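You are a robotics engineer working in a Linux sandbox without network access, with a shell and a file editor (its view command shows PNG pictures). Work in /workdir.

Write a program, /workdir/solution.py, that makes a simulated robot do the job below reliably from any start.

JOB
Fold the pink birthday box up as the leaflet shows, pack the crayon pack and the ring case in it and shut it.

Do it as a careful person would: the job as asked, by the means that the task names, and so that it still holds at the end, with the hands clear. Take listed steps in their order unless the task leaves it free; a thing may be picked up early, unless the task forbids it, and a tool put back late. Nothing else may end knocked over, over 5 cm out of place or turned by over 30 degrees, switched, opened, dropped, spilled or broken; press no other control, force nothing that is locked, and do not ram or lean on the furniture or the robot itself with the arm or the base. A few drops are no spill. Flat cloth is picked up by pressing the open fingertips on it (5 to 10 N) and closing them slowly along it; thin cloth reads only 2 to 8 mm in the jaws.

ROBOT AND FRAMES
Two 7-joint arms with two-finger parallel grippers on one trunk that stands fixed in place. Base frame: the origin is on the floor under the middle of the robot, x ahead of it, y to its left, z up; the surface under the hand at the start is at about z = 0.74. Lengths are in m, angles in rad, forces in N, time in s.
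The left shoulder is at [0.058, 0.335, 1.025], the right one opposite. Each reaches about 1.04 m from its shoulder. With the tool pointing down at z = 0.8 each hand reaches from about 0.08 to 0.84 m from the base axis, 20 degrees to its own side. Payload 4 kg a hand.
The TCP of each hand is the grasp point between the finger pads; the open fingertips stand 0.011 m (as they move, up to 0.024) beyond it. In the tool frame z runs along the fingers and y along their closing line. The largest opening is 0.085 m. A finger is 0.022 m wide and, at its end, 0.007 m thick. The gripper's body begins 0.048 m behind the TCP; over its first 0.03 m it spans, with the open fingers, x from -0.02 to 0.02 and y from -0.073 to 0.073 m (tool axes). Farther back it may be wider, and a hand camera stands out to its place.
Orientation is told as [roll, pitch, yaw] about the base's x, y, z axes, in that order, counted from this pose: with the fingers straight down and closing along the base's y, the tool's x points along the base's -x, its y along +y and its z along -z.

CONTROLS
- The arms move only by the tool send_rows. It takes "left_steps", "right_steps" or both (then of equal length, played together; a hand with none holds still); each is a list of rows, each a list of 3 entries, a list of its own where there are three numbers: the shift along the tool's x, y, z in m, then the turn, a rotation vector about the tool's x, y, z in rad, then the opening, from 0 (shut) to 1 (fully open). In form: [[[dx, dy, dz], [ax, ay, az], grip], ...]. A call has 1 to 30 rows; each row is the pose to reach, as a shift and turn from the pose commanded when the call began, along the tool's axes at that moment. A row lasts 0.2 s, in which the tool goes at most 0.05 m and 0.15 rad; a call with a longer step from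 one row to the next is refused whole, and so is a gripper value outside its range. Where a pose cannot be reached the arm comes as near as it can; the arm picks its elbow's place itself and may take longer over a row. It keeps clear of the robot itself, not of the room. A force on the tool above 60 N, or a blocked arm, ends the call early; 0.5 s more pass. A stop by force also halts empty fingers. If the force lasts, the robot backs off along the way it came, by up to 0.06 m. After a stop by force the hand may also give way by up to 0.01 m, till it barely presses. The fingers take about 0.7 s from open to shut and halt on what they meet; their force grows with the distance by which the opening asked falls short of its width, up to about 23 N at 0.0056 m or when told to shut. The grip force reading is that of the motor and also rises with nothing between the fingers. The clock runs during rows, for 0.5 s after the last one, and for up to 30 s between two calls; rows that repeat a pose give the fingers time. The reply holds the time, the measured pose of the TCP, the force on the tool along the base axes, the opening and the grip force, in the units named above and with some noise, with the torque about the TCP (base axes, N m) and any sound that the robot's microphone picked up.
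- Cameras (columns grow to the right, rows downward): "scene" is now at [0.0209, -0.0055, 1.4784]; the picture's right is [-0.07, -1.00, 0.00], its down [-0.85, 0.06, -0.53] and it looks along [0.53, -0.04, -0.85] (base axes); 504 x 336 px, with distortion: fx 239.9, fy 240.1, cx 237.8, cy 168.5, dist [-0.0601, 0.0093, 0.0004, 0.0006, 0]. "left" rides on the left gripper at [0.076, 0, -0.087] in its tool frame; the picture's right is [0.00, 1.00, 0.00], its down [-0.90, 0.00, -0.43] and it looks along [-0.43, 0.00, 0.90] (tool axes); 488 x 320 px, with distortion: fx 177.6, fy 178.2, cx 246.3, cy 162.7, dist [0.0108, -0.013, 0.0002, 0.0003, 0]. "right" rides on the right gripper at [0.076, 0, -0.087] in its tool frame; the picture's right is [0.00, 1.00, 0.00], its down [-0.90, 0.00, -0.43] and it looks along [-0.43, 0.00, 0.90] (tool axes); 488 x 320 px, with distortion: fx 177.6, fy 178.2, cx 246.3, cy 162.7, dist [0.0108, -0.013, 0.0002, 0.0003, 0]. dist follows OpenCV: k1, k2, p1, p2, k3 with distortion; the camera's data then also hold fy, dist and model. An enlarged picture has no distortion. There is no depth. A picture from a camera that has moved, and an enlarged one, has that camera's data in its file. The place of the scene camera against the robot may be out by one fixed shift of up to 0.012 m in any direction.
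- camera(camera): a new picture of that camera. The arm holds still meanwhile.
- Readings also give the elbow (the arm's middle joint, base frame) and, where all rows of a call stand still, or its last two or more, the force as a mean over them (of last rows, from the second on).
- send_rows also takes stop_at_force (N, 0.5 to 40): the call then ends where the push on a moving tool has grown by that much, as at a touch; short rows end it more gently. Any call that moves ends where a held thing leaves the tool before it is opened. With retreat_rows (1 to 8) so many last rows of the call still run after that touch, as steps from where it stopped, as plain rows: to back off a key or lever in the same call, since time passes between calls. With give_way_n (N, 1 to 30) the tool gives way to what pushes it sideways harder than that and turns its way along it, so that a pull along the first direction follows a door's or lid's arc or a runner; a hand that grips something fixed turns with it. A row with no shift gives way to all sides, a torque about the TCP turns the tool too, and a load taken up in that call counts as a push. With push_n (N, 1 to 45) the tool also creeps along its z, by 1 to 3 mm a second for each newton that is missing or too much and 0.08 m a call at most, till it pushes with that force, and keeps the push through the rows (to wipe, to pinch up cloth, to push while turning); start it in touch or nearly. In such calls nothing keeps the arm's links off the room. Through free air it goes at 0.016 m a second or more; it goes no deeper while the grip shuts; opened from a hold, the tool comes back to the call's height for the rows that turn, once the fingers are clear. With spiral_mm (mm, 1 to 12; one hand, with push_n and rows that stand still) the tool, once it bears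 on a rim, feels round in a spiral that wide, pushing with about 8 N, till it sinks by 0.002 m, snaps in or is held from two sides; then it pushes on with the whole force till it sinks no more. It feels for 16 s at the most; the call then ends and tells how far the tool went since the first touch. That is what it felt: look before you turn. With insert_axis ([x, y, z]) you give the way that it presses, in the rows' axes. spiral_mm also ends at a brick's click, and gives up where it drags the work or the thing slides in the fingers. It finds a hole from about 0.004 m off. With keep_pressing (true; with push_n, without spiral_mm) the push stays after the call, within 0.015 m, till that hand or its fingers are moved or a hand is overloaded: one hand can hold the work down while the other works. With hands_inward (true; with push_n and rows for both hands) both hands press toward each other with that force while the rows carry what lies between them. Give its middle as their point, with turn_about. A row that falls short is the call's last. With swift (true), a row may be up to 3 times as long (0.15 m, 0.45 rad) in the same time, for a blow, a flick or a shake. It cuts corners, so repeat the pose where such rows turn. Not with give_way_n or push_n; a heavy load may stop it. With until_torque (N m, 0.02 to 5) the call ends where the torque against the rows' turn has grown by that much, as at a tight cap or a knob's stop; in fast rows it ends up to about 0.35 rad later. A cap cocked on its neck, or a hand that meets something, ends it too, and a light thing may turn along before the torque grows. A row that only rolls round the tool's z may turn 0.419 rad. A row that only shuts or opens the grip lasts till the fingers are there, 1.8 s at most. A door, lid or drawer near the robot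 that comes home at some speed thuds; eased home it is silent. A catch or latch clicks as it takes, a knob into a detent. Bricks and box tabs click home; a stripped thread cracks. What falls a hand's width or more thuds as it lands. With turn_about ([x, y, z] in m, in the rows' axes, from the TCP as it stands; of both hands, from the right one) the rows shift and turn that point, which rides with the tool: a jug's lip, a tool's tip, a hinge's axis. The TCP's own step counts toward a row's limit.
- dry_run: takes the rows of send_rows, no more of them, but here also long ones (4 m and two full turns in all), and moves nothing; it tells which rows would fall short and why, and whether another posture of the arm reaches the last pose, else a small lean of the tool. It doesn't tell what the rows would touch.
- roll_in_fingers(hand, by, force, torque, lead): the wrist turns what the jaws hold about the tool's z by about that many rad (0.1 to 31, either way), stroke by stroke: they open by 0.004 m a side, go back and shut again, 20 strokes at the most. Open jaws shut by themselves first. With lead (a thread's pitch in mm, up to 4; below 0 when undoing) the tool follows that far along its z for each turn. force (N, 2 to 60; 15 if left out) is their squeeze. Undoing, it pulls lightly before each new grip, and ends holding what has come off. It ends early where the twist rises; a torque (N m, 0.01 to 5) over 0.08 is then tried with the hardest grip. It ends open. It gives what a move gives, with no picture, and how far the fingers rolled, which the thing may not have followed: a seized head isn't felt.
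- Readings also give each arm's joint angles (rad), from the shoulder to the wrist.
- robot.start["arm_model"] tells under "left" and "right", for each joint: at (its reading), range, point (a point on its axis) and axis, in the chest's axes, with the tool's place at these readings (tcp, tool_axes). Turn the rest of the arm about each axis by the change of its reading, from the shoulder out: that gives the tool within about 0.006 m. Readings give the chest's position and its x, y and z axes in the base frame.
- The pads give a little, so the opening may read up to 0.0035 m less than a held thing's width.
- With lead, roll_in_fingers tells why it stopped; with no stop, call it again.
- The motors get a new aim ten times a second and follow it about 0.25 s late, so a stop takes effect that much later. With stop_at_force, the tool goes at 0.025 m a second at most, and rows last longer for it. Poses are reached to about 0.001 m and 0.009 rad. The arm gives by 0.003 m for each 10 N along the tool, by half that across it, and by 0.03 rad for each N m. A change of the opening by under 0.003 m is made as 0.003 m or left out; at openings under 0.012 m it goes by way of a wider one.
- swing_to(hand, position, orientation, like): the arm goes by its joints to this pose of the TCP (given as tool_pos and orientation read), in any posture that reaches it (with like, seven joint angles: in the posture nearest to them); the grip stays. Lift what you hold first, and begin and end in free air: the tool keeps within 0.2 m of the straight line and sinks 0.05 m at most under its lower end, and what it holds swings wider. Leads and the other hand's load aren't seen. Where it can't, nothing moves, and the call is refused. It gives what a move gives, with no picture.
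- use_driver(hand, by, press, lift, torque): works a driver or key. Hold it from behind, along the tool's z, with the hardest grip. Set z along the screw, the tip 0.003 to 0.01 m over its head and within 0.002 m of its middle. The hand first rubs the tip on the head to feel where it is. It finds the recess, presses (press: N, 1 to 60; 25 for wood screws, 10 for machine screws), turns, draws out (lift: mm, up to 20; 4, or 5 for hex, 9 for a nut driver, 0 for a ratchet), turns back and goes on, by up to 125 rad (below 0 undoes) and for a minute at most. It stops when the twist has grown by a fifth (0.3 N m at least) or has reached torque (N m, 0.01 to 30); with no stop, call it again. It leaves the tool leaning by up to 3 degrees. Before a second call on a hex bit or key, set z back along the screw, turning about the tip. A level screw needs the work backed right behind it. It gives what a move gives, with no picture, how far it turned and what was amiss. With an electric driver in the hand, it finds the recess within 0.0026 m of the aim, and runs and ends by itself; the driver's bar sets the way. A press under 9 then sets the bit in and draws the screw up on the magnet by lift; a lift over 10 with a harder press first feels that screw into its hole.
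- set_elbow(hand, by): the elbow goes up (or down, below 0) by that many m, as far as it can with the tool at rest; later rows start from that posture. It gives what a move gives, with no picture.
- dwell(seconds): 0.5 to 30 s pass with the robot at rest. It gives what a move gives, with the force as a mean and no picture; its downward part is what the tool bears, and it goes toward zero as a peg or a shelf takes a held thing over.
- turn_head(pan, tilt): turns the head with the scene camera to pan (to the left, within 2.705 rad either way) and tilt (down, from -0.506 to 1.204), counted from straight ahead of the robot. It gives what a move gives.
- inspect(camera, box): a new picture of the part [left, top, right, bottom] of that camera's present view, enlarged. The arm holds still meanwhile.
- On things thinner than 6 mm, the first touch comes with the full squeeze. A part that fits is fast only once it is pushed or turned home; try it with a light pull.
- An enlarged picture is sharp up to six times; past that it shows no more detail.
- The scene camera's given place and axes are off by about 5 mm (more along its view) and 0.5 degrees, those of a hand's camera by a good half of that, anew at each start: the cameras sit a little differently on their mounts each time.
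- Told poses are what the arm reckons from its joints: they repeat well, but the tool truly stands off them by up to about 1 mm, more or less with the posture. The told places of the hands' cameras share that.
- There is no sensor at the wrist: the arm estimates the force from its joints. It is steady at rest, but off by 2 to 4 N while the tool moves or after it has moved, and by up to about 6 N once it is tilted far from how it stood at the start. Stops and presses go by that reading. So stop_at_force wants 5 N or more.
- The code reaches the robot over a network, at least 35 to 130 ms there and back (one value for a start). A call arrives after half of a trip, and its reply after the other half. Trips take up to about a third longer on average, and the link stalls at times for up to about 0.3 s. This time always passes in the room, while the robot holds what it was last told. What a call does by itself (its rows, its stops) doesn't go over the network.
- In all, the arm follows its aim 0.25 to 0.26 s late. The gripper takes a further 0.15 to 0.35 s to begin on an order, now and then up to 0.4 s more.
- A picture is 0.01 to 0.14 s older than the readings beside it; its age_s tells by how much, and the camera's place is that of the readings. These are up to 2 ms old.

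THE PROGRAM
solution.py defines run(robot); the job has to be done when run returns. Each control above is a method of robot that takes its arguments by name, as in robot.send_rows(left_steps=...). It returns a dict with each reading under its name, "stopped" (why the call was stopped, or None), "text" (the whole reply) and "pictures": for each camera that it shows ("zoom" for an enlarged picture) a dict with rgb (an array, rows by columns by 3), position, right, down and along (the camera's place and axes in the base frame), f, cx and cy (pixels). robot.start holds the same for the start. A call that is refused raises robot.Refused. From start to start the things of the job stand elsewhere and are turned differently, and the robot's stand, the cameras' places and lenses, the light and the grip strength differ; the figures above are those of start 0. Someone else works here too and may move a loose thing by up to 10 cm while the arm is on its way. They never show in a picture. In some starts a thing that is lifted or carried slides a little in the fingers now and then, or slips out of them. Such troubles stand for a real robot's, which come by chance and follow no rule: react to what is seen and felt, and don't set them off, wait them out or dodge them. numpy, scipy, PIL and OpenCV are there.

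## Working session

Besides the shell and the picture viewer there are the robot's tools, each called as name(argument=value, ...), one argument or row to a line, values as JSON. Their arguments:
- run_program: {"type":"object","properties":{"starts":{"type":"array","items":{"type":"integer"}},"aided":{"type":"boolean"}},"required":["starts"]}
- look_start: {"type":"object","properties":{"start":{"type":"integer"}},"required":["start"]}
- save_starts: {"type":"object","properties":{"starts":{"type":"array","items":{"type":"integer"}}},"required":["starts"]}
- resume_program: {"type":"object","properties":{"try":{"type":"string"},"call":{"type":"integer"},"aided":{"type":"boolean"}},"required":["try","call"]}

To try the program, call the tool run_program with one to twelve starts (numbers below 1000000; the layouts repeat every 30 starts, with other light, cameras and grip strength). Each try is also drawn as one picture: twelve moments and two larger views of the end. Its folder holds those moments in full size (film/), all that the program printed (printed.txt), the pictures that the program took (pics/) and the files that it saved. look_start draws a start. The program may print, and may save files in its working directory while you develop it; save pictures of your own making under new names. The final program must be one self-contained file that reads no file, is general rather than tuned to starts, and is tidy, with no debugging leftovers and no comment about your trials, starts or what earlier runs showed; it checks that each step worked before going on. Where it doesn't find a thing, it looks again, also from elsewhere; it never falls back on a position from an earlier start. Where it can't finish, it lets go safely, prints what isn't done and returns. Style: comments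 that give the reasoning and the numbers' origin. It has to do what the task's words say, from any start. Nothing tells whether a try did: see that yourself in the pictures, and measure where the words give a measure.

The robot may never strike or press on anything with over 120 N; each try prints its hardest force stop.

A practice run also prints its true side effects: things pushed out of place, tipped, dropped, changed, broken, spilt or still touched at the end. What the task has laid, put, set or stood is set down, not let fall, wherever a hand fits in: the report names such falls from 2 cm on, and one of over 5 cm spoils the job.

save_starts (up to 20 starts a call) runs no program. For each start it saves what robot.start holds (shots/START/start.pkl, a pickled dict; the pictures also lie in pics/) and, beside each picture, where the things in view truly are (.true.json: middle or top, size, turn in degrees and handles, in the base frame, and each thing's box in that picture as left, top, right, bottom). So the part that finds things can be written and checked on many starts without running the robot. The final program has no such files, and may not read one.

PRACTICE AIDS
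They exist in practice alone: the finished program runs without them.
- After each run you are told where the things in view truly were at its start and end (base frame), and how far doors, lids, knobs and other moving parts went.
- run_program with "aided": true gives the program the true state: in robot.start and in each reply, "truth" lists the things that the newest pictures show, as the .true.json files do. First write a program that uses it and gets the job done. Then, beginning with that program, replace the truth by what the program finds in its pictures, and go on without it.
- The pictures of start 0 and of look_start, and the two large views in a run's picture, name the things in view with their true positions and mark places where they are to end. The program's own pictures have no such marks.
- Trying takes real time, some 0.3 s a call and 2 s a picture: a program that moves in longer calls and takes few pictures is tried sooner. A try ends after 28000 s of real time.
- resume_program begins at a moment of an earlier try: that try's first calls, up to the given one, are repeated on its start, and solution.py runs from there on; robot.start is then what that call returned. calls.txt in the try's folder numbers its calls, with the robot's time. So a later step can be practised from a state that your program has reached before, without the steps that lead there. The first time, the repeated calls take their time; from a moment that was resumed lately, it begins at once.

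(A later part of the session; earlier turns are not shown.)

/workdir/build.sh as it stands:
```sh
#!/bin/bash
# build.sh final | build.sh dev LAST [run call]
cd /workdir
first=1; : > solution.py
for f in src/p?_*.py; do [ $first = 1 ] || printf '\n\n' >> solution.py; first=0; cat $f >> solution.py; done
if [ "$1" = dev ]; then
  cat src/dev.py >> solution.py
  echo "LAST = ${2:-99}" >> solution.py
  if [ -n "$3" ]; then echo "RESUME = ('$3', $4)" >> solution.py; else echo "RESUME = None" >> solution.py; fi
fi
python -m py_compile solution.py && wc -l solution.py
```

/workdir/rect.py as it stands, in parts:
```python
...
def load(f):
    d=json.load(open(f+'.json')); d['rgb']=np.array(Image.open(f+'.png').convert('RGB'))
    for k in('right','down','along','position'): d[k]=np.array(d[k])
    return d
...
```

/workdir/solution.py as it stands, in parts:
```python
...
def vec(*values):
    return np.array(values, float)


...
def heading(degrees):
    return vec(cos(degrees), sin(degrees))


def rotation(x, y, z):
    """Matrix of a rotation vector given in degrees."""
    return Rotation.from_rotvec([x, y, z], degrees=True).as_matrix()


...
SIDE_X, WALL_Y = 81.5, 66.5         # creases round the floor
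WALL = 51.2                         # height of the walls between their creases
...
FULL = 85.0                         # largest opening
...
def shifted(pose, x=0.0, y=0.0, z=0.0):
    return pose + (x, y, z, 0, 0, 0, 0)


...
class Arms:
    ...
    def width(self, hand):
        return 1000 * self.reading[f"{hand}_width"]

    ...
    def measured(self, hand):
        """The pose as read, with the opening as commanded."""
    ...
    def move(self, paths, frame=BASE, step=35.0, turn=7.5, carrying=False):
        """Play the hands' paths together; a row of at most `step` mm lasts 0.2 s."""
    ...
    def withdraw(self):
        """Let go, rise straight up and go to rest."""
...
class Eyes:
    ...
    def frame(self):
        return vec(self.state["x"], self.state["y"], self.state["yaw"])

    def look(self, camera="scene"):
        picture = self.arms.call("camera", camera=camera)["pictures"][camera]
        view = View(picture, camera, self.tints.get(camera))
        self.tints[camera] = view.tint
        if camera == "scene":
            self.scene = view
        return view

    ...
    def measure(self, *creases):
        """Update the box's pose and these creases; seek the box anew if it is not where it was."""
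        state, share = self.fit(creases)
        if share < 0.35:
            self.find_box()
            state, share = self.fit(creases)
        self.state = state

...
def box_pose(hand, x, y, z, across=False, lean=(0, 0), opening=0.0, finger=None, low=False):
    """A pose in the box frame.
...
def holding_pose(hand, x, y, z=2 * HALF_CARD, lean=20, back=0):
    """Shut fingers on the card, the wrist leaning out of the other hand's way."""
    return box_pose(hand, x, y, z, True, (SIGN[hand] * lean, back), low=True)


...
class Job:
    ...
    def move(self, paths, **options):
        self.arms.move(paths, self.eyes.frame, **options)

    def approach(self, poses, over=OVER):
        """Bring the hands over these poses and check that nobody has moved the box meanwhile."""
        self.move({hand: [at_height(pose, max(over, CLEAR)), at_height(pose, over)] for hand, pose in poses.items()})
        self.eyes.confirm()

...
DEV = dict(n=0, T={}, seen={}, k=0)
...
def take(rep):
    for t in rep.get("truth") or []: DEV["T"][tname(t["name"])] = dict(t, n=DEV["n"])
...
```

run_program(
  starts=[21,6,2,14],
  aided=true,
)

```text
start 21: the program ran to its end; ended at 281 s after 157 calls; force stops 0; side effects: none; picture: runs/044_start21/film.png
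truly, at the start (base frame, m): pink birthday box middle [0.436, 0.011, 0.741], turned -81.0 degrees; crayon pack middle [0.588, -0.187, 0.748], turned 174.0 degrees; pink birthday box inside top [0.438, 0.012, 0.743], turned -81.0 degrees; ring case middle [0.516, 0.233, 0.753], turned -3.0 degrees; pink birthday box right side middle [0.453, -0.094, 0.741], turned to -0.0 degrees (shut 90.0, open 0.0); pink birthday box right front ear middle [0.362, -0.109, 0.741], turned to -0.0 degrees (shut 90.0, open 0.0); pink birthday box left side middle [0.42, 0.117, 0.741], turned to -0.0 degrees (shut 90.0, open 0.0); pink birthday box right back ear middle [0.544, -0.08, 0.741], turned to 0.0 degrees (shut 90.0, open 0.0); pink birthday box left back ear middle [0.51, 0.132, 0.741], turned to 0.0 degrees (shut 90.0, open 0.0); pink birthday box left front ear middle [0.328, 0.103, 0.741], turned to -0.0 degrees (shut 90.0, open 0.0); pink birthday box front wall middle [0.345, -0.003, 0.741], turned to -0.0 degrees (shut 90.0, open 0.0); pink birthday box wall top middle [0.317, -0.008, 0.741], turned to -0.0 degrees (shut 90.0, open 0.0); pink birthday box back wall middle [0.528, 0.026, 0.741], turned to -0.0 degrees (shut 90.0, open 0.0); pink birthday box inner wall middle [0.289, -0.012, 0.741], turned to -0.0 degrees (shut 90.0, open 0.0); pink birthday box right lid wing middle [0.632, -0.055, 0.741], turned to 0.0 degrees (shut 90.0, open 0.0); pink birthday box left lid wing middle [0.601, 0.135, 0.741], turned to 0.0 degrees (shut 90.0, open 0.0)
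truly, at the end (base frame, m): pink birthday box middle [0.402, 0.01, 0.742], turned -119.0 degrees; crayon pack middle [0.327, -0.209, 0.748], turned 176.0 degrees; pink birthday box inside top [0.403, 0.01, 0.743], turned -119.0 degrees; ring case middle [0.516, 0.233, 0.753], turned -3.0 degrees; pink birthday box right lid wing middle [0.516, -0.161, 0.742], turned to 0.1 degrees (shut 90.0, open 0.0); pink birthday box left front ear middle [0.371, 0.091, 0.771], turned to 85.4 degrees (shut 90.0, open 0.0); pink birthday box left side middle [0.442, 0.085, 0.767], turned to 82.6 degrees (shut 90.0, open 0.0); pink birthday box right back ear middle [0.433, -0.07, 0.77], turned to 85.7 degrees (shut 90.0, open 0.0); pink birthday box right side middle [0.362, -0.063, 0.767], turned to 84.7 degrees (shut 90.0, open 0.0); pink birthday box inner wall middle [0.27, 0.082, 0.742], turned to -0.0 degrees (shut 90.0, open 0.0); pink birthday box wall top middle [0.295, 0.068, 0.742], turned to 0.3 degrees (shut 90.0, open 0.0); pink birthday box front wall middle [0.321, 0.055, 0.742], turned to 0.0 degrees (shut 90.0, open 0.0); pink birthday box lid middle [0.559, -0.075, 0.741], turned to 0.0 degrees (shut 90.0, open 0.0); pink birthday box left back ear middle [0.486, 0.029, 0.77], turned to 85.5 degrees (shut 90.0, open 0.0); screen frame middle [0.7, 0.545, 0.748], turned -10.0 degrees; pink birthday box lid flap middle [0.632, -0.115, 0.741], turned to -0.0 degrees (shut 90.0, open 0.0)
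truly, parts that move: pink birthday box right side turns from 90 (shut) to 0 (open) degrees: -0 at the start, -0 to 150.7 on the way, 84.7 at the end; pink birthday box right front ear turns from 90 (shut) to 0 (open) degrees: -0 at the start, -43.5 to 147.9 on the way, 85.6 at the end; pink birthday box left side turns from 90 (shut) to 0 (open) degrees: -0 at the start, -0 to 147.1 on the way, 82.6 at the end; pink birthday box right back ear turns from 90 (shut) to 0 (open) degrees: 0 at the start, -43.4 to 147.4 on the way, 85.7 at the end; pink birthday box left back ear turns from 90 (shut) to 0 (open) degrees: 0 at the start, -28.5 to 148 on the way, 85.5 at the end; pink birthday box left front ear turns from 90 (shut) to 0 (open) degrees: -0 at the start, -28.5 to 147.2 on the way, 85.4 at the end; pink birthday box front wall turns from 90 (shut) to 0 (open) degrees: -0 at the start, -0 to 0.2 on the way, 0 at the end; pink birthday box wall top turns from 90 (shut) to 0 (open) degrees: -0 at the start, -0 to 0.4 on the way, 0.3 at the end
cal [0.4 1.4 0. ]
0 things k0.80 | 24 left side ls=82 lbe=-11 lfe=-11 k0.57 |   ? fit 71 share 0.77 rbe=13 rfe=-18 rs=-2 err [ 0.5  1.2 -0.1] {'rbe': 13}
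  ? fit 72 share 0.77  err [ 0.4  1.3 -0.1] {'rbe': 11}
  ? fit 75 share 0.49  err [0.5 1.4 0. ] {'rfe': -19, 'rbe': 11}
70 right side rs=84 rfe=-18 rbe=-18  | 86 left ears in ls=73 lbe=86 lfe=86  |   ? fit 107 share 0.50  err [ 0.4  1.8 -0.1] {'rs': -6, 'rfe': 18, 'rbe': 7}
102 right ears in rs=75 rfe=86 rbe=86  | 118 sides upright rs=85 ls=83  | Trying again: the box is not where it was.
  ? fit 136 share 0.73 fw=95 wt=130 iw=22 err [0.8 1.2 0.4] {'fw': 95, 'wt': 129, 'iw': 22, 'rs': -6}
  ? fit 137 share 0.81  err [0.6 1.2 0.3] {'fw': 97, 'wt': 129, 'iw': 22, 'rs': -6}
  ! 139 {'right hand out of reach, approached as far as the arm can': "row 17 (row 17: the arm would meet the robot's body; short by 0.028
Trying again: a pose was out of reach.
  ? fit 147 share 0.16  err [ 3.5  6.4 -0.9] {'wt': 114, 'iw': 42, 'rs': -4}
Trying again: the box is not where it was.
  ? fit 150 share 0.74 fw=95 wt=129 iw=21 err [0.8 1.2 0.4] {'fw': 95, 'wt': 129, 'iw': 21, 'rs': -6}
  ? fit 151 share 0.80  err [0.7 1.2 0.3] {'fw': 97, 'wt': 129, 'iw': 21, 'rs': -6}
  ! 153 {'right hand out of reach, approached as far as the arm can': "row 17 (row 17: the arm would meet the robot's body; short by 0.027
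Trying again: a pose was out of reach.
FAILED 128 raising and locking the front wall GiveUp('a pose was out of reach')
t=281 157

start 6: the program ran to its end; ended at 291 s after 157 calls; force stops 0; side effects: none; picture: runs/044_start6/film.png
truly, at the start (base frame, m): pink birthday box middle [0.44, -0.036, 0.741], turned -54.0 degrees; crayon pack middle [0.387, -0.228, 0.748], turned -59.0 degrees; pink birthday box inside top [0.442, -0.035, 0.743], turned -54.0 degrees; ring case middle [0.456, 0.19, 0.753], turned -143.0 degrees; pink birthday box left lid wing middle [0.532, 0.149, 0.741], turned to 0.0 degrees (shut 90.0, open 0.0); pink birthday box left back ear middle [0.452, 0.105, 0.741], turned to 0.0 degrees (shut 90.0, open 0.0); pink birthday box lid middle [0.586, 0.069, 0.741], turned to -0.0 degrees (shut 90.0, open 0.0); pink birthday box back wall middle [0.515, 0.018, 0.741], turned to -0.0 degrees (shut 90.0, open 0.0); pink birthday box lid flap middle [0.652, 0.117, 0.741], turned to 0.0 degrees (shut 90.0, open 0.0); pink birthday box left side middle [0.378, 0.051, 0.741], turned to -0.0 degrees (shut 90.0, open 0.0); pink birthday box right lid wing middle [0.644, -0.007, 0.741], turned to 0.0 degrees (shut 90.0, open 0.0); pink birthday box right front ear middle [0.428, -0.177, 0.741], turned to -0.0 degrees (shut 90.0, open 0.0); pink birthday box right back ear middle [0.577, -0.069, 0.741], turned to 0.0 degrees (shut 90.0, open 0.0); pink birthday box right side middle [0.503, -0.123, 0.741], turned to -0.0 degrees (shut 90.0, open 0.0); pink birthday box left front ear middle [0.303, -0.003, 0.741], turned to -0.0 degrees (shut 90.0, open 0.0); pink birthday box front wall middle [0.365, -0.09, 0.741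], turned to -0.0 degrees (shut 90.0, open 0.0)
truly, at the end (base frame, m): pink birthday box middle [0.402, 0.01, 0.742], turned -118.0 degrees; crayon pack middle [0.599, -0.255, 0.748], turned -61.0 degrees; pink birthday box inside top [0.403, 0.01, 0.743], turned -118.0 degrees; ring case middle [0.456, 0.19, 0.753], turned -143.0 degrees; pink birthday box right lid wing middle [0.518, -0.16, 0.742], turned to 0.1 degrees (shut 90.0, open 0.0); pink birthday box left front ear middle [0.37, 0.09, 0.771], turned to 85.7 degrees (shut 90.0, open 0.0); pink birthday box left side middle [0.441, 0.085, 0.767], turned to 82.6 degrees (shut 90.0, open 0.0); pink birthday box right back ear middle [0.433, -0.069, 0.769], turned to 85.9 degrees (shut 90.0, open 0.0); pink birthday box right side middle [0.362, -0.064, 0.767], turned to 85.2 degrees (shut 90.0, open 0.0); pink birthday box inner wall middle [0.269, 0.081, 0.742], turned to -0.0 degrees (shut 90.0, open 0.0); pink birthday box wall top middle [0.295, 0.067, 0.742], turned to 0.8 degrees (shut 90.0, open 0.0); screen frame middle [0.7, 0.495, 0.748], turned -10.0 degrees; pink birthday box front wall middle [0.32, 0.054, 0.742], turned to 0.0 degrees (shut 90.0, open 0.0); pink birthday box left back ear middle [0.486, 0.03, 0.77], turned to 85.1 degrees (shut 90.0, open 0.0); pink birthday box lid middle [0.56, -0.074, 0.741], turned to 0.0 degrees (shut 90.0, open 0.0); pink birthday box back wall middle [0.483, -0.033, 0.742], turned to -0.0 degrees (shut 90.0, open 0.0)
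truly, parts that move: pink birthday box left lid wing turns from 90 (shut) to 0 (open) degrees: 0 at the start, 0 to 0 on the way, 0 at the end; pink birthday box left back ear turns from 90 (shut) to 0 (open) degrees: 0 at the start, -27.9 to 147.4 on the way, 85.1 at the end; pink birthday box lid turns from 90 (shut) to 0 (open) degrees: -0 at the start, -0.1 to 0.1 on the way, 0 at the end; pink birthday box back wall turns from 90 (shut) to 0 (open) degrees: -0 at the start, -0.1 to 0.1 on the way, -0 at the end; pink birthday box lid flap turns from 90 (shut) to 0 (open) degrees: 0 at the start, 0 to 0 on the way, -0 at the end; pink birthday box left side turns from 90 (shut) to 0 (open) degrees: -0 at the start, -0 to 147 on the way, 82.6 at the end; pink birthday box right lid wing turns from 90 (shut) to 0 (open) degrees: 0 at the start, 0 to 0.1 on the way, 0.1 at the end; pink birthday box right front ear turns from 90 (shut) to 0 (open) degrees: -0 at the start, -46.6 to 146.6 on the way, 85.2 at the end
cal [ 0.7  0.5 -0.3]
0 things k0.80 |   ? fit 40 share 0.50  err [ 0.5  0.2 -0.2] {'lfe': -9}
24 left side lbe=-11 ls=82 lfe=-11 k0.57 | 70 right side rfe=-20 rbe=-20 rs=84  |   ? fit 91 share 0.67  err [ 1.   0.7 -0.2] {'rs': -6, 'rfe': 19, 'rbe': 8}
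86 left ears in lbe=85 ls=73 lfe=86  |   ? fit 107 share 0.51  err [ 1.1  1.4 -0.1] {'rs': -6, 'rfe': 19, 'rbe': 8}
102 right ears in rfe=85 rbe=86 rs=76  | 118 sides upright ls=83 rs=85  |   ? fit 129 share 0.77 fw=92 wt=114 iw=0 err [ 0.9  0.4 -0.2] {'fw': 92, 'wt': 113}
  ? fit 130 share 0.83  err [ 0.5  0.1 -0.1] {'fw': 92, 'wt': 113}
  ! 132 {'right hand out of reach, approached as far as the arm can': "row 16 (row 16: the arm would meet the robot's body; short by 0.028
Trying again: a pose was out of reach.
  ? fit 136 share 0.75 fw=92 wt=117 iw=0 err [ 0.9  0.3 -0.2] {'fw': 92, 'wt': 116}
  ? fit 137 share 0.84  err [ 0.5  0.2 -0.1] {'fw': 92, 'wt': 116}
  ! 139 {'right hand out of reach, approached as far as the arm can': "row 16 (row 16: the arm would meet the robot's body; short by 0.029
Trying again: a pose was out of reach.
Trying again: the box is not where it was.
  ? fit 150 share 0.77 fw=91 wt=117 iw=0 err [ 0.8  0.3 -0.2] {'fw': 91, 'wt': 116}
  ? fit 151 share 0.84  err [ 0.6  0.1 -0.1] {'fw': 92, 'wt': 116}
  ! 153 {'right hand out of reach, approached as far as the arm can': "row 16 (row 16: the arm would meet the robot's body; short by 0.026
Trying again: a pose was out of reach.
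FAILED 128 raising and locking the front wall GiveUp('a pose was out of reach')
t=291 157

start 2: the program ran to its end; ended at 166 s after 93 calls; force stops 0; side effects: none; picture: runs/044_start2/film.png
truly, at the start (base frame, m): pink birthday box middle [0.524, -0.005, 0.741], turned -149.0 degrees; crayon pack middle [0.375, -0.144, 0.748], turned -175.0 degrees; pink birthday box inside top [0.525, -0.006, 0.743], turned -149.0 degrees; ring case middle [0.745, 0.146, 0.753], turned -127.0 degrees; pink birthday box left front ear middle [0.569, 0.13, 0.741], turned to -0.0 degrees (shut 90.0, open 0.0); pink birthday box inner wall middle [0.448, 0.124, 0.741], turned to -0.0 degrees (shut 90.0, open 0.0); pink birthday box wall top middle [0.462, 0.099, 0.741], turned to -0.0 degrees (shut 90.0, open 0.0); pink birthday box front wall middle [0.477, 0.075, 0.741], turned to -0.0 degrees (shut 90.0, open 0.0); pink birthday box right lid wing middle [0.535, -0.21, 0.741], turned to 0.0 degrees (shut 90.0, open 0.0); pink birthday box right back ear middle [0.479, -0.138, 0.741], turned to 0.0 degrees (shut 90.0, open 0.0); pink birthday box left side middle [0.616, 0.05, 0.741], turned to -0.0 degrees (shut 90.0, open 0.0); pink birthday box lid middle [0.616, -0.159, 0.741], turned to -0.0 degrees (shut 90.0, open 0.0); pink birthday box back wall middle [0.572, -0.084, 0.741], turned to -0.0 degrees (shut 90.0, open 0.0); pink birthday box lid flap middle [0.658, -0.229, 0.741], turned to 0.0 degrees (shut 90.0, open 0.0); pink birthday box right side middle [0.432, -0.06, 0.741], turned to -0.0 degrees (shut 90.0, open 0.0); pink birthday box right front ear middle [0.385, 0.02, 0.741], turned to -0.0 degrees (shut 90.0, open 0.0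)
truly, at the end (base frame, m): pink birthday box middle [0.532, -0.005, 0.741], turned -150.0 degrees; crayon pack middle [0.556, -0.328, 0.748], turned -175.0 degrees; pink birthday box inside top [0.532, -0.006, 0.743], turned -150.0 degrees; ring case middle [0.745, 0.146, 0.753], turned -127.0 degrees; pink birthday box right lid wing middle [0.541, -0.211, 0.742], turned to -0.0 degrees (shut 90.0, open 0.0); pink birthday box right back ear middle [0.486, -0.138, 0.742], turned to 0.0 degrees (shut 90.0, open 0.0); pink birthday box inner wall middle [0.456, 0.124, 0.742], turned to -0.0 degrees (shut 90.0, open 0.0); pink birthday box wall top middle [0.47, 0.1, 0.742], turned to 0.0 degrees (shut 90.0, open 0.0); pink birthday box lid flap middle [0.664, -0.23, 0.741], turned to -0.0 degrees (shut 90.0, open 0.0); pink birthday box left front ear middle [0.577, 0.129, 0.742], turned to 0.0 degrees (shut 90.0, open 0.0); pink birthday box lid middle [0.622, -0.159, 0.742], turned to -0.0 degrees (shut 90.0, open 0.0); pink birthday box front wall middle [0.485, 0.075, 0.742], turned to 0.0 degrees (shut 90.0, open 0.0); pink birthday box right side middle [0.439, -0.059, 0.742], turned to 0.0 degrees (shut 90.0, open 0.0); pink birthday box back wall middle [0.578, -0.084, 0.742], turned to 0.0 degrees (shut 90.0, open 0.0); pink birthday box right front ear middle [0.393, 0.021, 0.742], turned to -0.0 degrees (shut 90.0, open 0.0); pink birthday box left side middle [0.624, 0.049, 0.742], turned to 0.1 degrees (shut 90.0, open 0.0)
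truly, parts that move: pink birthday box left front ear turns from 90 (shut) to 0 (open) degrees: -0 at the start, -0 to -0 on the way, 0 at the end; pink birthday box inner wall turns from 90 (shut) to 0 (open) degrees: -0 at the start, -0 to -0 on the way, -0 at the end; pink birthday box wall top turns from 90 (shut) to 0 (open) degrees: -0 at the start, -0 to -0 on the way, 0 at the end; pink birthday box front wall turns from 90 (shut) to 0 (open) degrees: -0 at the start, -0 to -0 on the way, 0 at the end; pink birthday box right lid wing turns from 90 (shut) to 0 (open) degrees: 0 at the start, 0 to 0 on the way, -0 at the end; pink birthday box right back ear turns from 90 (shut) to 0 (open) degrees: 0 at the start, 0 to 0 on the way, 0 at the end; pink birthday box left side turns from 90 (shut) to 0 (open) degrees: -0 at the start, -0 to 0.1 on the way, 0.1 at the end; pink birthday box lid turns from 90 (shut) to 0 (open) degrees: -0 at the start, -0 to -0 on the way, -0 at the end
cal [ 0.7 -0.1 -0.3]
0 things k0.80 | FAILED 24 raising the right side GiveUp('it did not take')
t=166 93

start 14: the program ran to its end; ended at 278 s after 146 calls; force stops 0; side effects: none; picture: runs/044_start14/film.png
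truly, at the start (base frame, m): pink birthday box middle [0.54, -0.032, 0.742], turned -97.0 degrees; crayon pack middle [0.529, -0.276, 0.748], turned 137.0 degrees; pink birthday box inside top [0.542, -0.032, 0.743], turned -97.0 degrees; ring case middle [0.647, 0.158, 0.753], turned 134.0 degrees; pink birthday box right side middle [0.528, -0.139, 0.742], turned to -0.0 degrees (shut 90.0, open 0.0); pink birthday box right front ear middle [0.436, -0.128, 0.742], turned to -0.0 degrees (shut 90.0, open 0.0); pink birthday box right back ear middle [0.619, -0.149, 0.742], turned to -0.0 degrees (shut 90.0, open 0.0); pink birthday box left front ear middle [0.46, 0.085, 0.742], turned to -0.0 degrees (shut 90.0, open 0.0); pink birthday box right lid wing middle [0.71, -0.148, 0.742], turned to -0.0 degrees (shut 90.0, open 0.0); pink birthday box left side middle [0.552, 0.074, 0.742], turned to -0.0 degrees (shut 90.0, open 0.0); pink birthday box front wall middle [0.448, -0.021, 0.742], turned to -0.1 degrees (shut 90.0, open 0.0); pink birthday box back wall middle [0.632, -0.043, 0.742], turned to -0.0 degrees (shut 90.0, open 0.0); pink birthday box wall top middle [0.42, -0.018, 0.742], turned to -0.0 degrees (shut 90.0, open 0.0); pink birthday box inner wall middle [0.391, -0.015, 0.742], turned to 0.0 degrees (shut 90.0, open 0.0); pink birthday box lid middle [0.718, -0.053, 0.742], turned to 0.1 degrees (shut 90.0, open 0.0); pink birthday box left back ear middle [0.644, 0.064, 0.742], turned to -0.0 degrees (shut 90.0, open 0.0)
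truly, at the end (base frame, m): pink birthday box middle [0.422, 0.01, 0.742], turned -118.0 degrees; crayon pack middle [0.529, -0.276, 0.748], turned 137.0 degrees; pink birthday box inside top [0.424, 0.009, 0.743], turned -118.0 degrees; ring case middle [0.647, 0.158, 0.753], turned 134.0 degrees; pink birthday box right lid wing middle [0.537, -0.161, 0.742], turned to 0.0 degrees (shut 90.0, open 0.0); pink birthday box left front ear middle [0.391, 0.089, 0.77], turned to 86.4 degrees (shut 90.0, open 0.0); pink birthday box left side middle [0.462, 0.084, 0.767], turned to 84.0 degrees (shut 90.0, open 0.0); pink birthday box right back ear middle [0.454, -0.07, 0.77], turned to 85.4 degrees (shut 90.0, open 0.0); pink birthday box right side middle [0.382, -0.064, 0.767], turned to 84.0 degrees (shut 90.0, open 0.0); pink birthday box inner wall middle [0.291, 0.081, 0.742], turned to -0.0 degrees (shut 90.0, open 0.0); pink birthday box wall top middle [0.316, 0.067, 0.742], turned to 0.3 degrees (shut 90.0, open 0.0); pink birthday box front wall middle [0.341, 0.054, 0.742], turned to 0.0 degrees (shut 90.0, open 0.0); pink birthday box left back ear middle [0.507, 0.028, 0.77], turned to 85.2 degrees (shut 90.0, open 0.0); pink birthday box lid middle [0.58, -0.075, 0.741], turned to 0.0 degrees (shut 90.0, open 0.0); screen frame middle [0.75, 0.445, 0.748], turned -10.0 degrees; pink birthday box back wall middle [0.504, -0.034, 0.742], turned to -0.0 degrees (shut 90.0, open 0.0)
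truly, parts that move: pink birthday box right side turns from 90 (shut) to 0 (open) degrees: -0 at the start, -0 to 150.6 on the way, 84 at the end; pink birthday box right front ear turns from 90 (shut) to 0 (open) degrees: -0 at the start, -42.7 to 148.6 on the way, 86.1 at the end; pink birthday box right back ear turns from 90 (shut) to 0 (open) degrees: -0 at the start, -42.7 to 146.6 on the way, 85.4 at the end; pink birthday box left front ear turns from 90 (shut) to 0 (open) degrees: -0 at the start, -33.9 to 149.5 on the way, 86.4 at the end; pink birthday box right lid wing turns from 90 (shut) to 0 (open) degrees: -0 at the start, -0 to -0 on the way, 0 at the end; pink birthday box left side turns from 90 (shut) to 0 (open) degrees: -0 at the start, -0 to 148.4 on the way, 84 at the end; pink birthday box front wall turns from 90 (shut) to 0 (open) degrees: -0.1 at the start, -0.1 to 0.1 on the way, 0 at the end; pink birthday box back wall turns from 90 (shut) to 0 (open) degrees: -0 at the start, -0.1 to 0.1 on the way, -0 at the end
cal [ 0.2 -0.5  0.4]
0 things k0.80 | 24 right side rs=83 rfe=-18 rbe=-18 k0.57 | 59 left side lfe=-13 ls=83 lbe=-13  | 75 left ears in lfe=86 ls=74 lbe=85  | 91 right ears in rs=74 rfe=86 rbe=86  | 107 sides upright rs=84 ls=84  |   ? fit 118 share 0.78 fw=93 wt=128 iw=54 err [ 2.  -0.7 -0.4] {'fw': 93, 'wt': 128, 'iw': 54, 'rs': -6}
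  ? fit 119 share 0.82  err [ 2.  -0.9 -0.4] {'fw': 93, 'wt': 128, 'iw': 54, 'rs': -6}
  ! 121 {'right hand out of reach, approached as far as the arm can': "row 17 (row 17: the arm would meet the robot's body; short by 0.027
Trying again: a pose was out of reach.
  ? fit 125 share 0.77 fw=91 wt=113 iw=-0 err [ 2.1 -0.7 -0.4] {'fw': 91, 'wt': 113, 'rs': -6}
  ? fit 126 share 0.80  err [ 2.  -0.9 -0.4] {'fw': 91, 'wt': 113, 'rs': -6}
  ! 128 {'right hand out of reach, approached as far as the arm can': "row 17 (row 17: the arm would meet the robot's body; short by 0.018
Trying again: a pose was out of reach.
  ? fit 132 share 0.76 fw=94 wt=130 iw=25 err [ 2.2 -0.7 -0.4] {'fw': 94, 'wt': 129, 'iw': 25, 'rs': -6}
  ? fit 133 share 0.81  err [ 2.  -1.  -0.4] {'fw': 96, 'wt': 129, 'iw': 25, 'rs': -6}
  ! 135 {'right hand out of reach, approached as far as the arm can': "row 17 (row 17: the arm would meet the robot's body; short by 0.028
Trying again: a pose was out of reach.
  ? fit 139 share 0.77 fw=94 wt=129 iw=24 err [ 2.1 -0.7 -0.4] {'fw': 94, 'wt': 129, 'iw': 24, 'rs': -6}
  ? fit 140 share 0.82  err [ 2.1 -0.8 -0.4] {'fw': 97, 'wt': 129, 'iw': 24, 'rs': -6}
  ! 142 {'right hand out of reach, approached as far as the arm can': "row 17 (row 17: the arm would meet the robot's body; short by 0.018
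Trying again: a pose was out of reach.
  ? fit 146 share 0.76 fw=94 wt=129 iw=54 err [ 2.1 -0.8 -0.4] {'fw': 94, 'wt': 129, 'iw': 54, 'rs': -6}
FAILED 117 raising and locking the front wall GiveUp('a pose was out of reach')
t=278 146
```

```bash
cd /workdir; grep -v thing runs/044_start2/trace.txt | cut -c1-170 | sed -n '38,62p'; echo; grep -v thing runs/044_start14/trace.txt | cut -c1-170 | sed -n '28,46p'; grep -B1 -A1 "share 0.[01]" runs/044_start21/trace.txt runs/044_start6/trace.txt | cut -c1-200
```

```text
35 68  l [ -85. -386.  150.] F[-3.  1. -0.] w0.0 r [138. 294. 110.] F[-2.  0. -0.] w64.0 
36 69  l [ -85. -386.  150.] F[-2.  1.  0.] w0.0 r [295. 250. 157.] F[-2.  1.  1.] w0.0 
37 0 inspect 
    fit share 0.71  err [ 0.5 -0.2 -0.3] 
38 0 camera 
39 73  l [-35.   0.  70.] F[-1.  1.  1.] w0.0 r [97. -0. 57.] F[-1.  0. -1.] w85.1 
40 0 inspect 
    fit share 0.58  err [ 0.6  0.  -0.2] 
41 74  l [-35.  -0.  16.] F[-0.  1.  1.] w0.0 r [97. -0. 13.] F[-0. -0.  1.] w85.1 
42 76  l [-36.   0.   6.] F[ 3. -5. 16.] w0.0 r [97. -0.  2.] F[-2.  2.  5.] w85.1 
43 77  l [-36.   0.   6.] F[ 2. -4. 15.] w0.0 r [90. -0.  2.] F[8. 1. 5.] w85.5 
44 79  l [-37.   1.   6.] F[ 1. -4. 13.] w0.0 r [72. -1. 33.] F[1. 0. 0.] w85.1 b@[ 526.   -5.  741. -149.    0.] 
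45 81  l [-37.   1.   6.] F[ 1. -4. 13.] w0.0 r [98. -0.  6.] F[ 1. -1. -0.] w85.1 
46 87  l [-37.   1.   6.] F[ 1. -3. 13.] w0.0 r [52. -0. 54.] F[0. 2. 2.] w30.0 
47 89  l [-37.   1.   6.] F[ 1. -3. 13.] w0.0 r [61. -0. 66.] F[-1. -1.  1.] w68.8 
48 90  l [-34.  -0. 110.] F[-1.  1.  0.] w0.0 r [ 62.   0. 110.] F[-0.  2.  0.] w68.8 
49 93  l [ -84. -387.  150.] F[-1.  0. -1.] w0.0 r [294. 250. 157.] F[ 0.  0. -0.] w0.0 
50 0 inspect 
    fit share 0.71 rs=0 rbe=3 rfe=1 err [-0.2 -0.  -0.4] 
51 0 inspect 
    fit share 0.71  err [-0.1 -0.2 -0.4] 
52 0 camera 
53 97  l [-35.   0.  70.] F[-1. -1.  0.] w0.0 r [97. -1. 57.] F[ 0. -1. -1.] w85.1 
54 0 inspect 
    fit share 0.60  err [-0.1  0.1 -0.3] 

26 0 inspect 
    fit share 0.71  err [ 0.2 -0.5  0.4] 
27 0 camera 
28 56  l [-35.   0.  70.] F[-2. -1.  1.] w0.0 r [96. -0. 57.] F[-2.  2.  0.] w85.2 
29 0 inspect 
    fit share 0.53  err [ 0.1 -0.4  0.4] 
30 57  l [-34.   0.  16.] F[-2.  0.  0.] w0.0 r [97. -0. 14.] F[-1.  3. -0.] w85.2 
31 58  l [-35.  -0.   6.] F[-5. -3. 18.] w0.0 r [97. -0.  3.] F[-3.  3.  3.] w85.2 
32 60  l [-35.  -0.   6.] F[-5. -3. 17.] w0.0 r [89. -0.  2.] F[4. 2. 5.] w85.5 
33 62  l [-35.  -0.   6.] F[-5. -3. 17.] w0.0 r [79. -0. 32.] F[7. 2. 2.] w85.5 rs=36 
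34 64  l [-35.  -0.   6.] F[-5. -3. 18.] w0.0 r [97. -0.  6.] F[-3.  0.  1.] w85.2 rs=13 
35 70  l [-35.   0.   6.] F[-5. -4. 18.] w0.0 r [52. -0. 54.] F[ 2.  1. -0.] w30.8 rs=116 
36 72  l [-35.   0.   6.] F[-5. -3. 18.] w0.0 r [61. -0. 66.] F[-2.  2. -0.] w68.4 rs=64 
37 73  l [-35.  -0. 111.] F[-2. -0.  0.] w0.0 r [ 62.   0. 110.] F[-3.  2. -2.] w68.4 
38 76  l [-384. -185.  150.] F[-2.  0.  0.] w0.0 r [ 351. -101.  157.] F[-2.  3. -2.] w0.0 
39 0 inspect 
    fit share 0.81 rs=64 rfe=-0 rbe=0 err [-0.4 -0.6  0.4] 
40 0 inspect 
    fit share 0.80  err [-0.4 -0.6  0.4] 
runs/044_start21/trace.txt-133 0 inspect 
runs/044_start21/trace.txt:    fit share 0.15  err [0.6 2.4 0.3] {'wt': 129, 'iw': 24, 'rs': -6}
runs/044_start21/trace.txt-134 243  l [  0.  44. 110.] F[-0. -1.  0.] w0.0 r [   5. -138.  111.] F[-1. -0.  1.] w85.1 
--
runs/044_start21/trace.txt-147 0 inspect 
runs/044_start21/trace.txt:    fit share 0.16  err [ 3.5  6.4 -0.9] {'wt': 114, 'iw': 42, 'rs': -4}
runs/044_start21/trace.txt-148 265  l [  0.  44. 110.] F[-0. -2.  1.] w0.0 r [   6. -137.  111.] F[-2.  0.  0.] w85.1 
--
runs/044_start6/trace.txt-147 0 inspect 
runs/044_start6/trace.txt:    fit share 0.14  err [ 0.4  0.4 -0.1] {'wt': 113, 'iw': 45}
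runs/044_start6/trace.txt-148 275  l [ -0.  44. 110.] F[ 1.  1. -1.] w0.0 r [   6. -138.  110.] F[-0.  1. -0.] w85.1 
```

View /workdir/runs/044_start2/film.png

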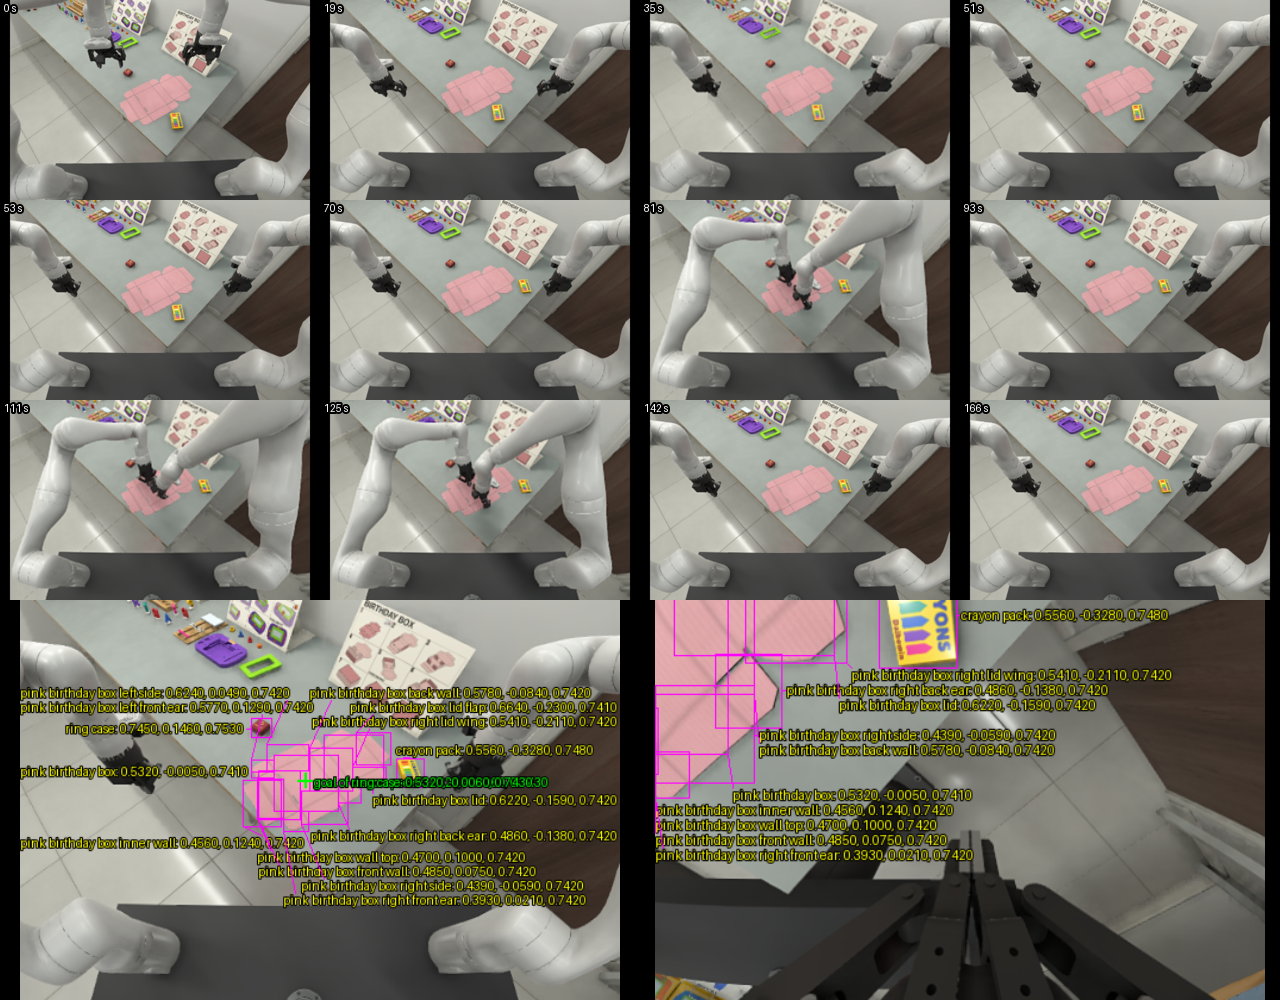

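```bash
cd /workdir; cat > exp1.py <<'E'

def run(robot):
    job = DEV["job"] = Job(robot); take(robot.start)
    saved = pickle.load(open("/workdir/runs/044_start2/state.pkl", "rb"))
    first, job.arms.pose, d, e = saved[24]; job.__dict__.update(d); job.eyes.__dict__.update(e)
    job.eyes.look(); self=job
    hand="right"; other="left"; out=vec(1,0); hinge=vec(SIDE_X,0); length=WALL
    def finger(away, z, lean=3.5): return box_pose(hand, *hinge + out * away, z, False, out * lean, FULL, out)
    def sh(t):
        B=rotation(0,0,job.eyes.frame[2]); f=lambda h: np.round(B.T@vec(*job.arms.reading[h+"_contact_force"]),1)
        print(t, f("left"), f("right"), np.round(B.T@(job.arms.measured(hand)[:3]-(*job.eyes.frame[:2],0)),1), DEV["T"]["right side"]["now"], DEV["T"]["box"]["centre"][:2], round(job.arms.width(hand),1))
    for press,bite in ((10,6),(16,6),(16,9)):
        job.eyes.measure()
        hold = holding_pose(other, -35, 0); beside = finger(length + 7, -1.2)
        self.approach({other: hold, hand: beside})
        self.move({other: [shifted(hold, z=10)], hand: [shifted(beside, z=12)]}, step=20); sh("free")
        self.move({other: [shifted(hold, z=-press)], hand: [beside] * 2}, step=7); sh("down")
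        self.move({hand: [finger(length - bite, -1.2)]}, step=5); sh("bite")
        for a in (1,3,5,7):
            self.move({hand: [finger(*(length - bite) * heading(a))]}, step=8); sh(a)
        job.arms.withdraw()
E
./build.sh dev 7; cat exp1.py >> solution.py
```

```text
1534 solution.py
```

resume_program(
  try="044_start2",
  call=38,
  aided=true,
)

```text
start 2: the program ran to its end; ended at 115 s after 37 calls; force stops 0; side effects: none; picture: runs/045_start2/film.png
truly, at the start (base frame, m): pink birthday box middle [0.524, -0.005, 0.741], turned -149.0 degrees; crayon pack middle [0.375, -0.144, 0.748], turned -175.0 degrees; pink birthday box inside top [0.525, -0.006, 0.743], turned -149.0 degrees; ring case middle [0.745, 0.146, 0.753], turned -127.0 degrees; pink birthday box left front ear middle [0.569, 0.13, 0.741], turned to -0.0 degrees (shut 90.0, open 0.0); pink birthday box inner wall middle [0.448, 0.124, 0.741], turned to -0.0 degrees (shut 90.0, open 0.0); pink birthday box wall top middle [0.462, 0.099, 0.741], turned to -0.0 degrees (shut 90.0, open 0.0); pink birthday box front wall middle [0.477, 0.075, 0.741], turned to -0.0 degrees (shut 90.0, open 0.0); pink birthday box right lid wing middle [0.535, -0.21, 0.741], turned to 0.0 degrees (shut 90.0, open 0.0); pink birthday box right back ear middle [0.479, -0.138, 0.741], turned to 0.0 degrees (shut 90.0, open 0.0); pink birthday box left side middle [0.616, 0.05, 0.741], turned to -0.0 degrees (shut 90.0, open 0.0); pink birthday box lid middle [0.616, -0.159, 0.741], turned to -0.0 degrees (shut 90.0, open 0.0); pink birthday box back wall middle [0.572, -0.084, 0.741], turned to -0.0 degrees (shut 90.0, open 0.0); pink birthday box lid flap middle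 [0.658, -0.229, 0.741], turned to 0.0 degrees (shut 90.0, open 0.0); pink birthday box right side middle [0.432, -0.06, 0.741], turned to -0.0 degrees (shut 90.0, open 0.0); pink birthday box right front ear middle [0.385, 0.02, 0.741], turned to -0.0 degrees (shut 90.0, open 0.0)
truly, at the end (base frame, m): pink birthday box middle [0.536, 0.0, 0.742], turned -150.0 degrees; crayon pack middle [0.556, -0.328, 0.748], turned -175.0 degrees; pink birthday box inside top [0.537, -0.001, 0.743], turned -150.0 degrees; ring case middle [0.745, 0.146, 0.753], turned -127.0 degrees; pink birthday box right lid wing middle [0.544, -0.206, 0.742], turned to -0.0 degrees (shut 90.0, open 0.0); pink birthday box inner wall middle [0.461, 0.13, 0.742], turned to -0.0 degrees (shut 90.0, open 0.0); pink birthday box right back ear middle [0.489, -0.133, 0.742], turned to 0.0 degrees (shut 90.0, open 0.0); pink birthday box wall top middle [0.475, 0.105, 0.742], turned to 0.0 degrees (shut 90.0, open 0.0); pink birthday box left front ear middle [0.582, 0.134, 0.742], turned to 0.0 degrees (shut 90.0, open 0.0); pink birthday box lid flap middle [0.667, -0.226, 0.742], turned to -0.0 degrees (shut 90.0, open 0.0); pink birthday box front wall middle [0.49, 0.08, 0.742], turned to -0.0 degrees (shut 90.0, open 0.0); pink birthday box lid middle [0.625, -0.155, 0.742], turned to -0.0 degrees (shut 90.0, open 0.0); pink birthday box right side middle [0.443, -0.053, 0.742], turned to -0.1 degrees (shut 90.0, open 0.0); pink birthday box back wall middle [0.582, -0.08, 0.742], turned to 0.0 degrees (shut 90.0, open 0.0); pink birthday box right front ear middle [0.397, 0.027, 0.742], turned to -0.0 degrees (shut 90.0, open 0.0); pink birthday box left side middle [0.629, 0.054, 0.742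], turned to 1.3 degrees (shut 90.0, open 0.0)
truly, parts that move: pink birthday box left front ear turns from 90 (shut) to 0 (open) degrees: -0 at the start, -0 to -0 on the way, 0 at the end; pink birthday box inner wall turns from 90 (shut) to 0 (open) degrees: -0 at the start, -0 to -0 on the way, -0 at the end; pink birthday box wall top turns from 90 (shut) to 0 (open) degrees: -0 at the start, -0 to -0 on the way, 0 at the end; pink birthday box front wall turns from 90 (shut) to 0 (open) degrees: -0 at the start, -0 to -0 on the way, -0 at the end; pink birthday box right lid wing turns from 90 (shut) to 0 (open) degrees: 0 at the start, 0 to 0 on the way, -0 at the end; pink birthday box right back ear turns from 90 (shut) to 0 (open) degrees: 0 at the start, 0 to 0 on the way, 0 at the end; pink birthday box left side turns from 90 (shut) to 0 (open) degrees: -0 at the start, -0 to 1.3 on the way, 1.3 at the end; pink birthday box lid turns from 90 (shut) to 0 (open) degrees: -0 at the start, -0.1 to -0 on the way, -0 at the end
free [1.4 1.6 0.6] [ 0.   0.  -1.3] [96.9 -0.  13.5] -0.0 [0.524, -0.005] 85.1
down [ 3.9 -4.8 15.2] [-1.2  0.4  2.8] [97.3 -0.   2.3] 0.0 [0.524, -0.005] 85.1
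bite [ 3.2 -4.  14.5] [ 6.8 -0.5  6.2] [89.4 -0.8  1.6] -0.0 [0.525, -0.005] 85.5
1 [ 2.2 -3.7 14.3] [ 5.9 -0.5  2.7] [88.7 -0.2  1.8] 0.0 [0.525, -0.005] 85.1
3 [ 2.2 -3.3 14.3] [5.3 0.1 1.2] [88.7 -0.2  2.9] 1.0 [0.526, -0.005] 85.1
5 [ 2.2 -3.  14. ] [4.6 0.4 0.2] [88.4 -0.2  4.6] 3.0 [0.526, -0.005] 85.1
7 [ 2.  -3.1 14.3] [ 3.4 -0.1 -0.3] [88.2 -0.   5.7] 4.0 [0.526, -0.005] 85.1
free [ 0.1  0.1 -0.6] [ 0.3  0.7 -1. ] [97.  -0.1 13.1] 0.2 [0.527, -0.004] 85.1
down [ 3.2 -8.4 22.9] [-0.4  2.3  1.1] [97.1 -0.   2.6] 0.2 [0.527, -0.004] 85.1
bite [ 3.1 -8.3 23.1] [ 6.7 -0.5  4.9] [89.7 -0.7  1.9] 0.1 [0.527, -0.004] 85.5
1 [ 2.4 -7.6 22.8] [ 5.  -0.2 -0.1] [89.3 -0.1  2.1] 0.3 [0.528, -0.004] 85.1
3 [ 2.2 -7.1 22.6] [ 6.4 -0.1 -0.9] [89.4 -0.   3.1] 1.4 [0.528, -0.004] 85.1
5 [ 2.1 -7.2 22.5] [ 5.7  0.4 -0.6] [88.9 -0.2  4.5] 3.0 [0.528, -0.004] 85.1
7 [ 2.  -6.9 22.6] [ 5.4 -0.5 -1.8] [88.8 -0.   6. ] 4.4 [0.528, -0.004] 85.1
free [-0.7 -0.2 -0.1] [1.7 1.5 0.1] [96.2 -0.6 13.8] 0.4 [0.53, -0.002] 85.1
down [ 2.8 -7.3 25.1] [0.2 1.1 0.7] [97.7 -0.4  2.4] 0.4 [0.53, -0.002] 85.1
bite [ 0.7 -5.2 22.3] [10.4  2.6  5.1] [88.1  0.5  1.6] 0.2 [0.532, -0.002] 85.5
1 [ 0.6 -5.  22.5] [9.4 2.4 1.8] [88.   0.5  1.6] 0.2 [0.532, -0.002] 85.5
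3 [ 0.1 -4.6 22.3] [9.4 1.8 0.8] [87.7  0.5  2.5] 1.2 [0.532, -0.002] 85.5
5 [-0.  -4.6 22.4] [ 9.8  3.3 -0.1] [87.4  0.6  4.4] 3.2 [0.532, -0.002] 85.5
7 [-0.3 -4.4 22.3] [ 8.2  4.1 -1.4] [87.3  0.5  6. ] 5.0 [0.533, -0.002] 85.5
```

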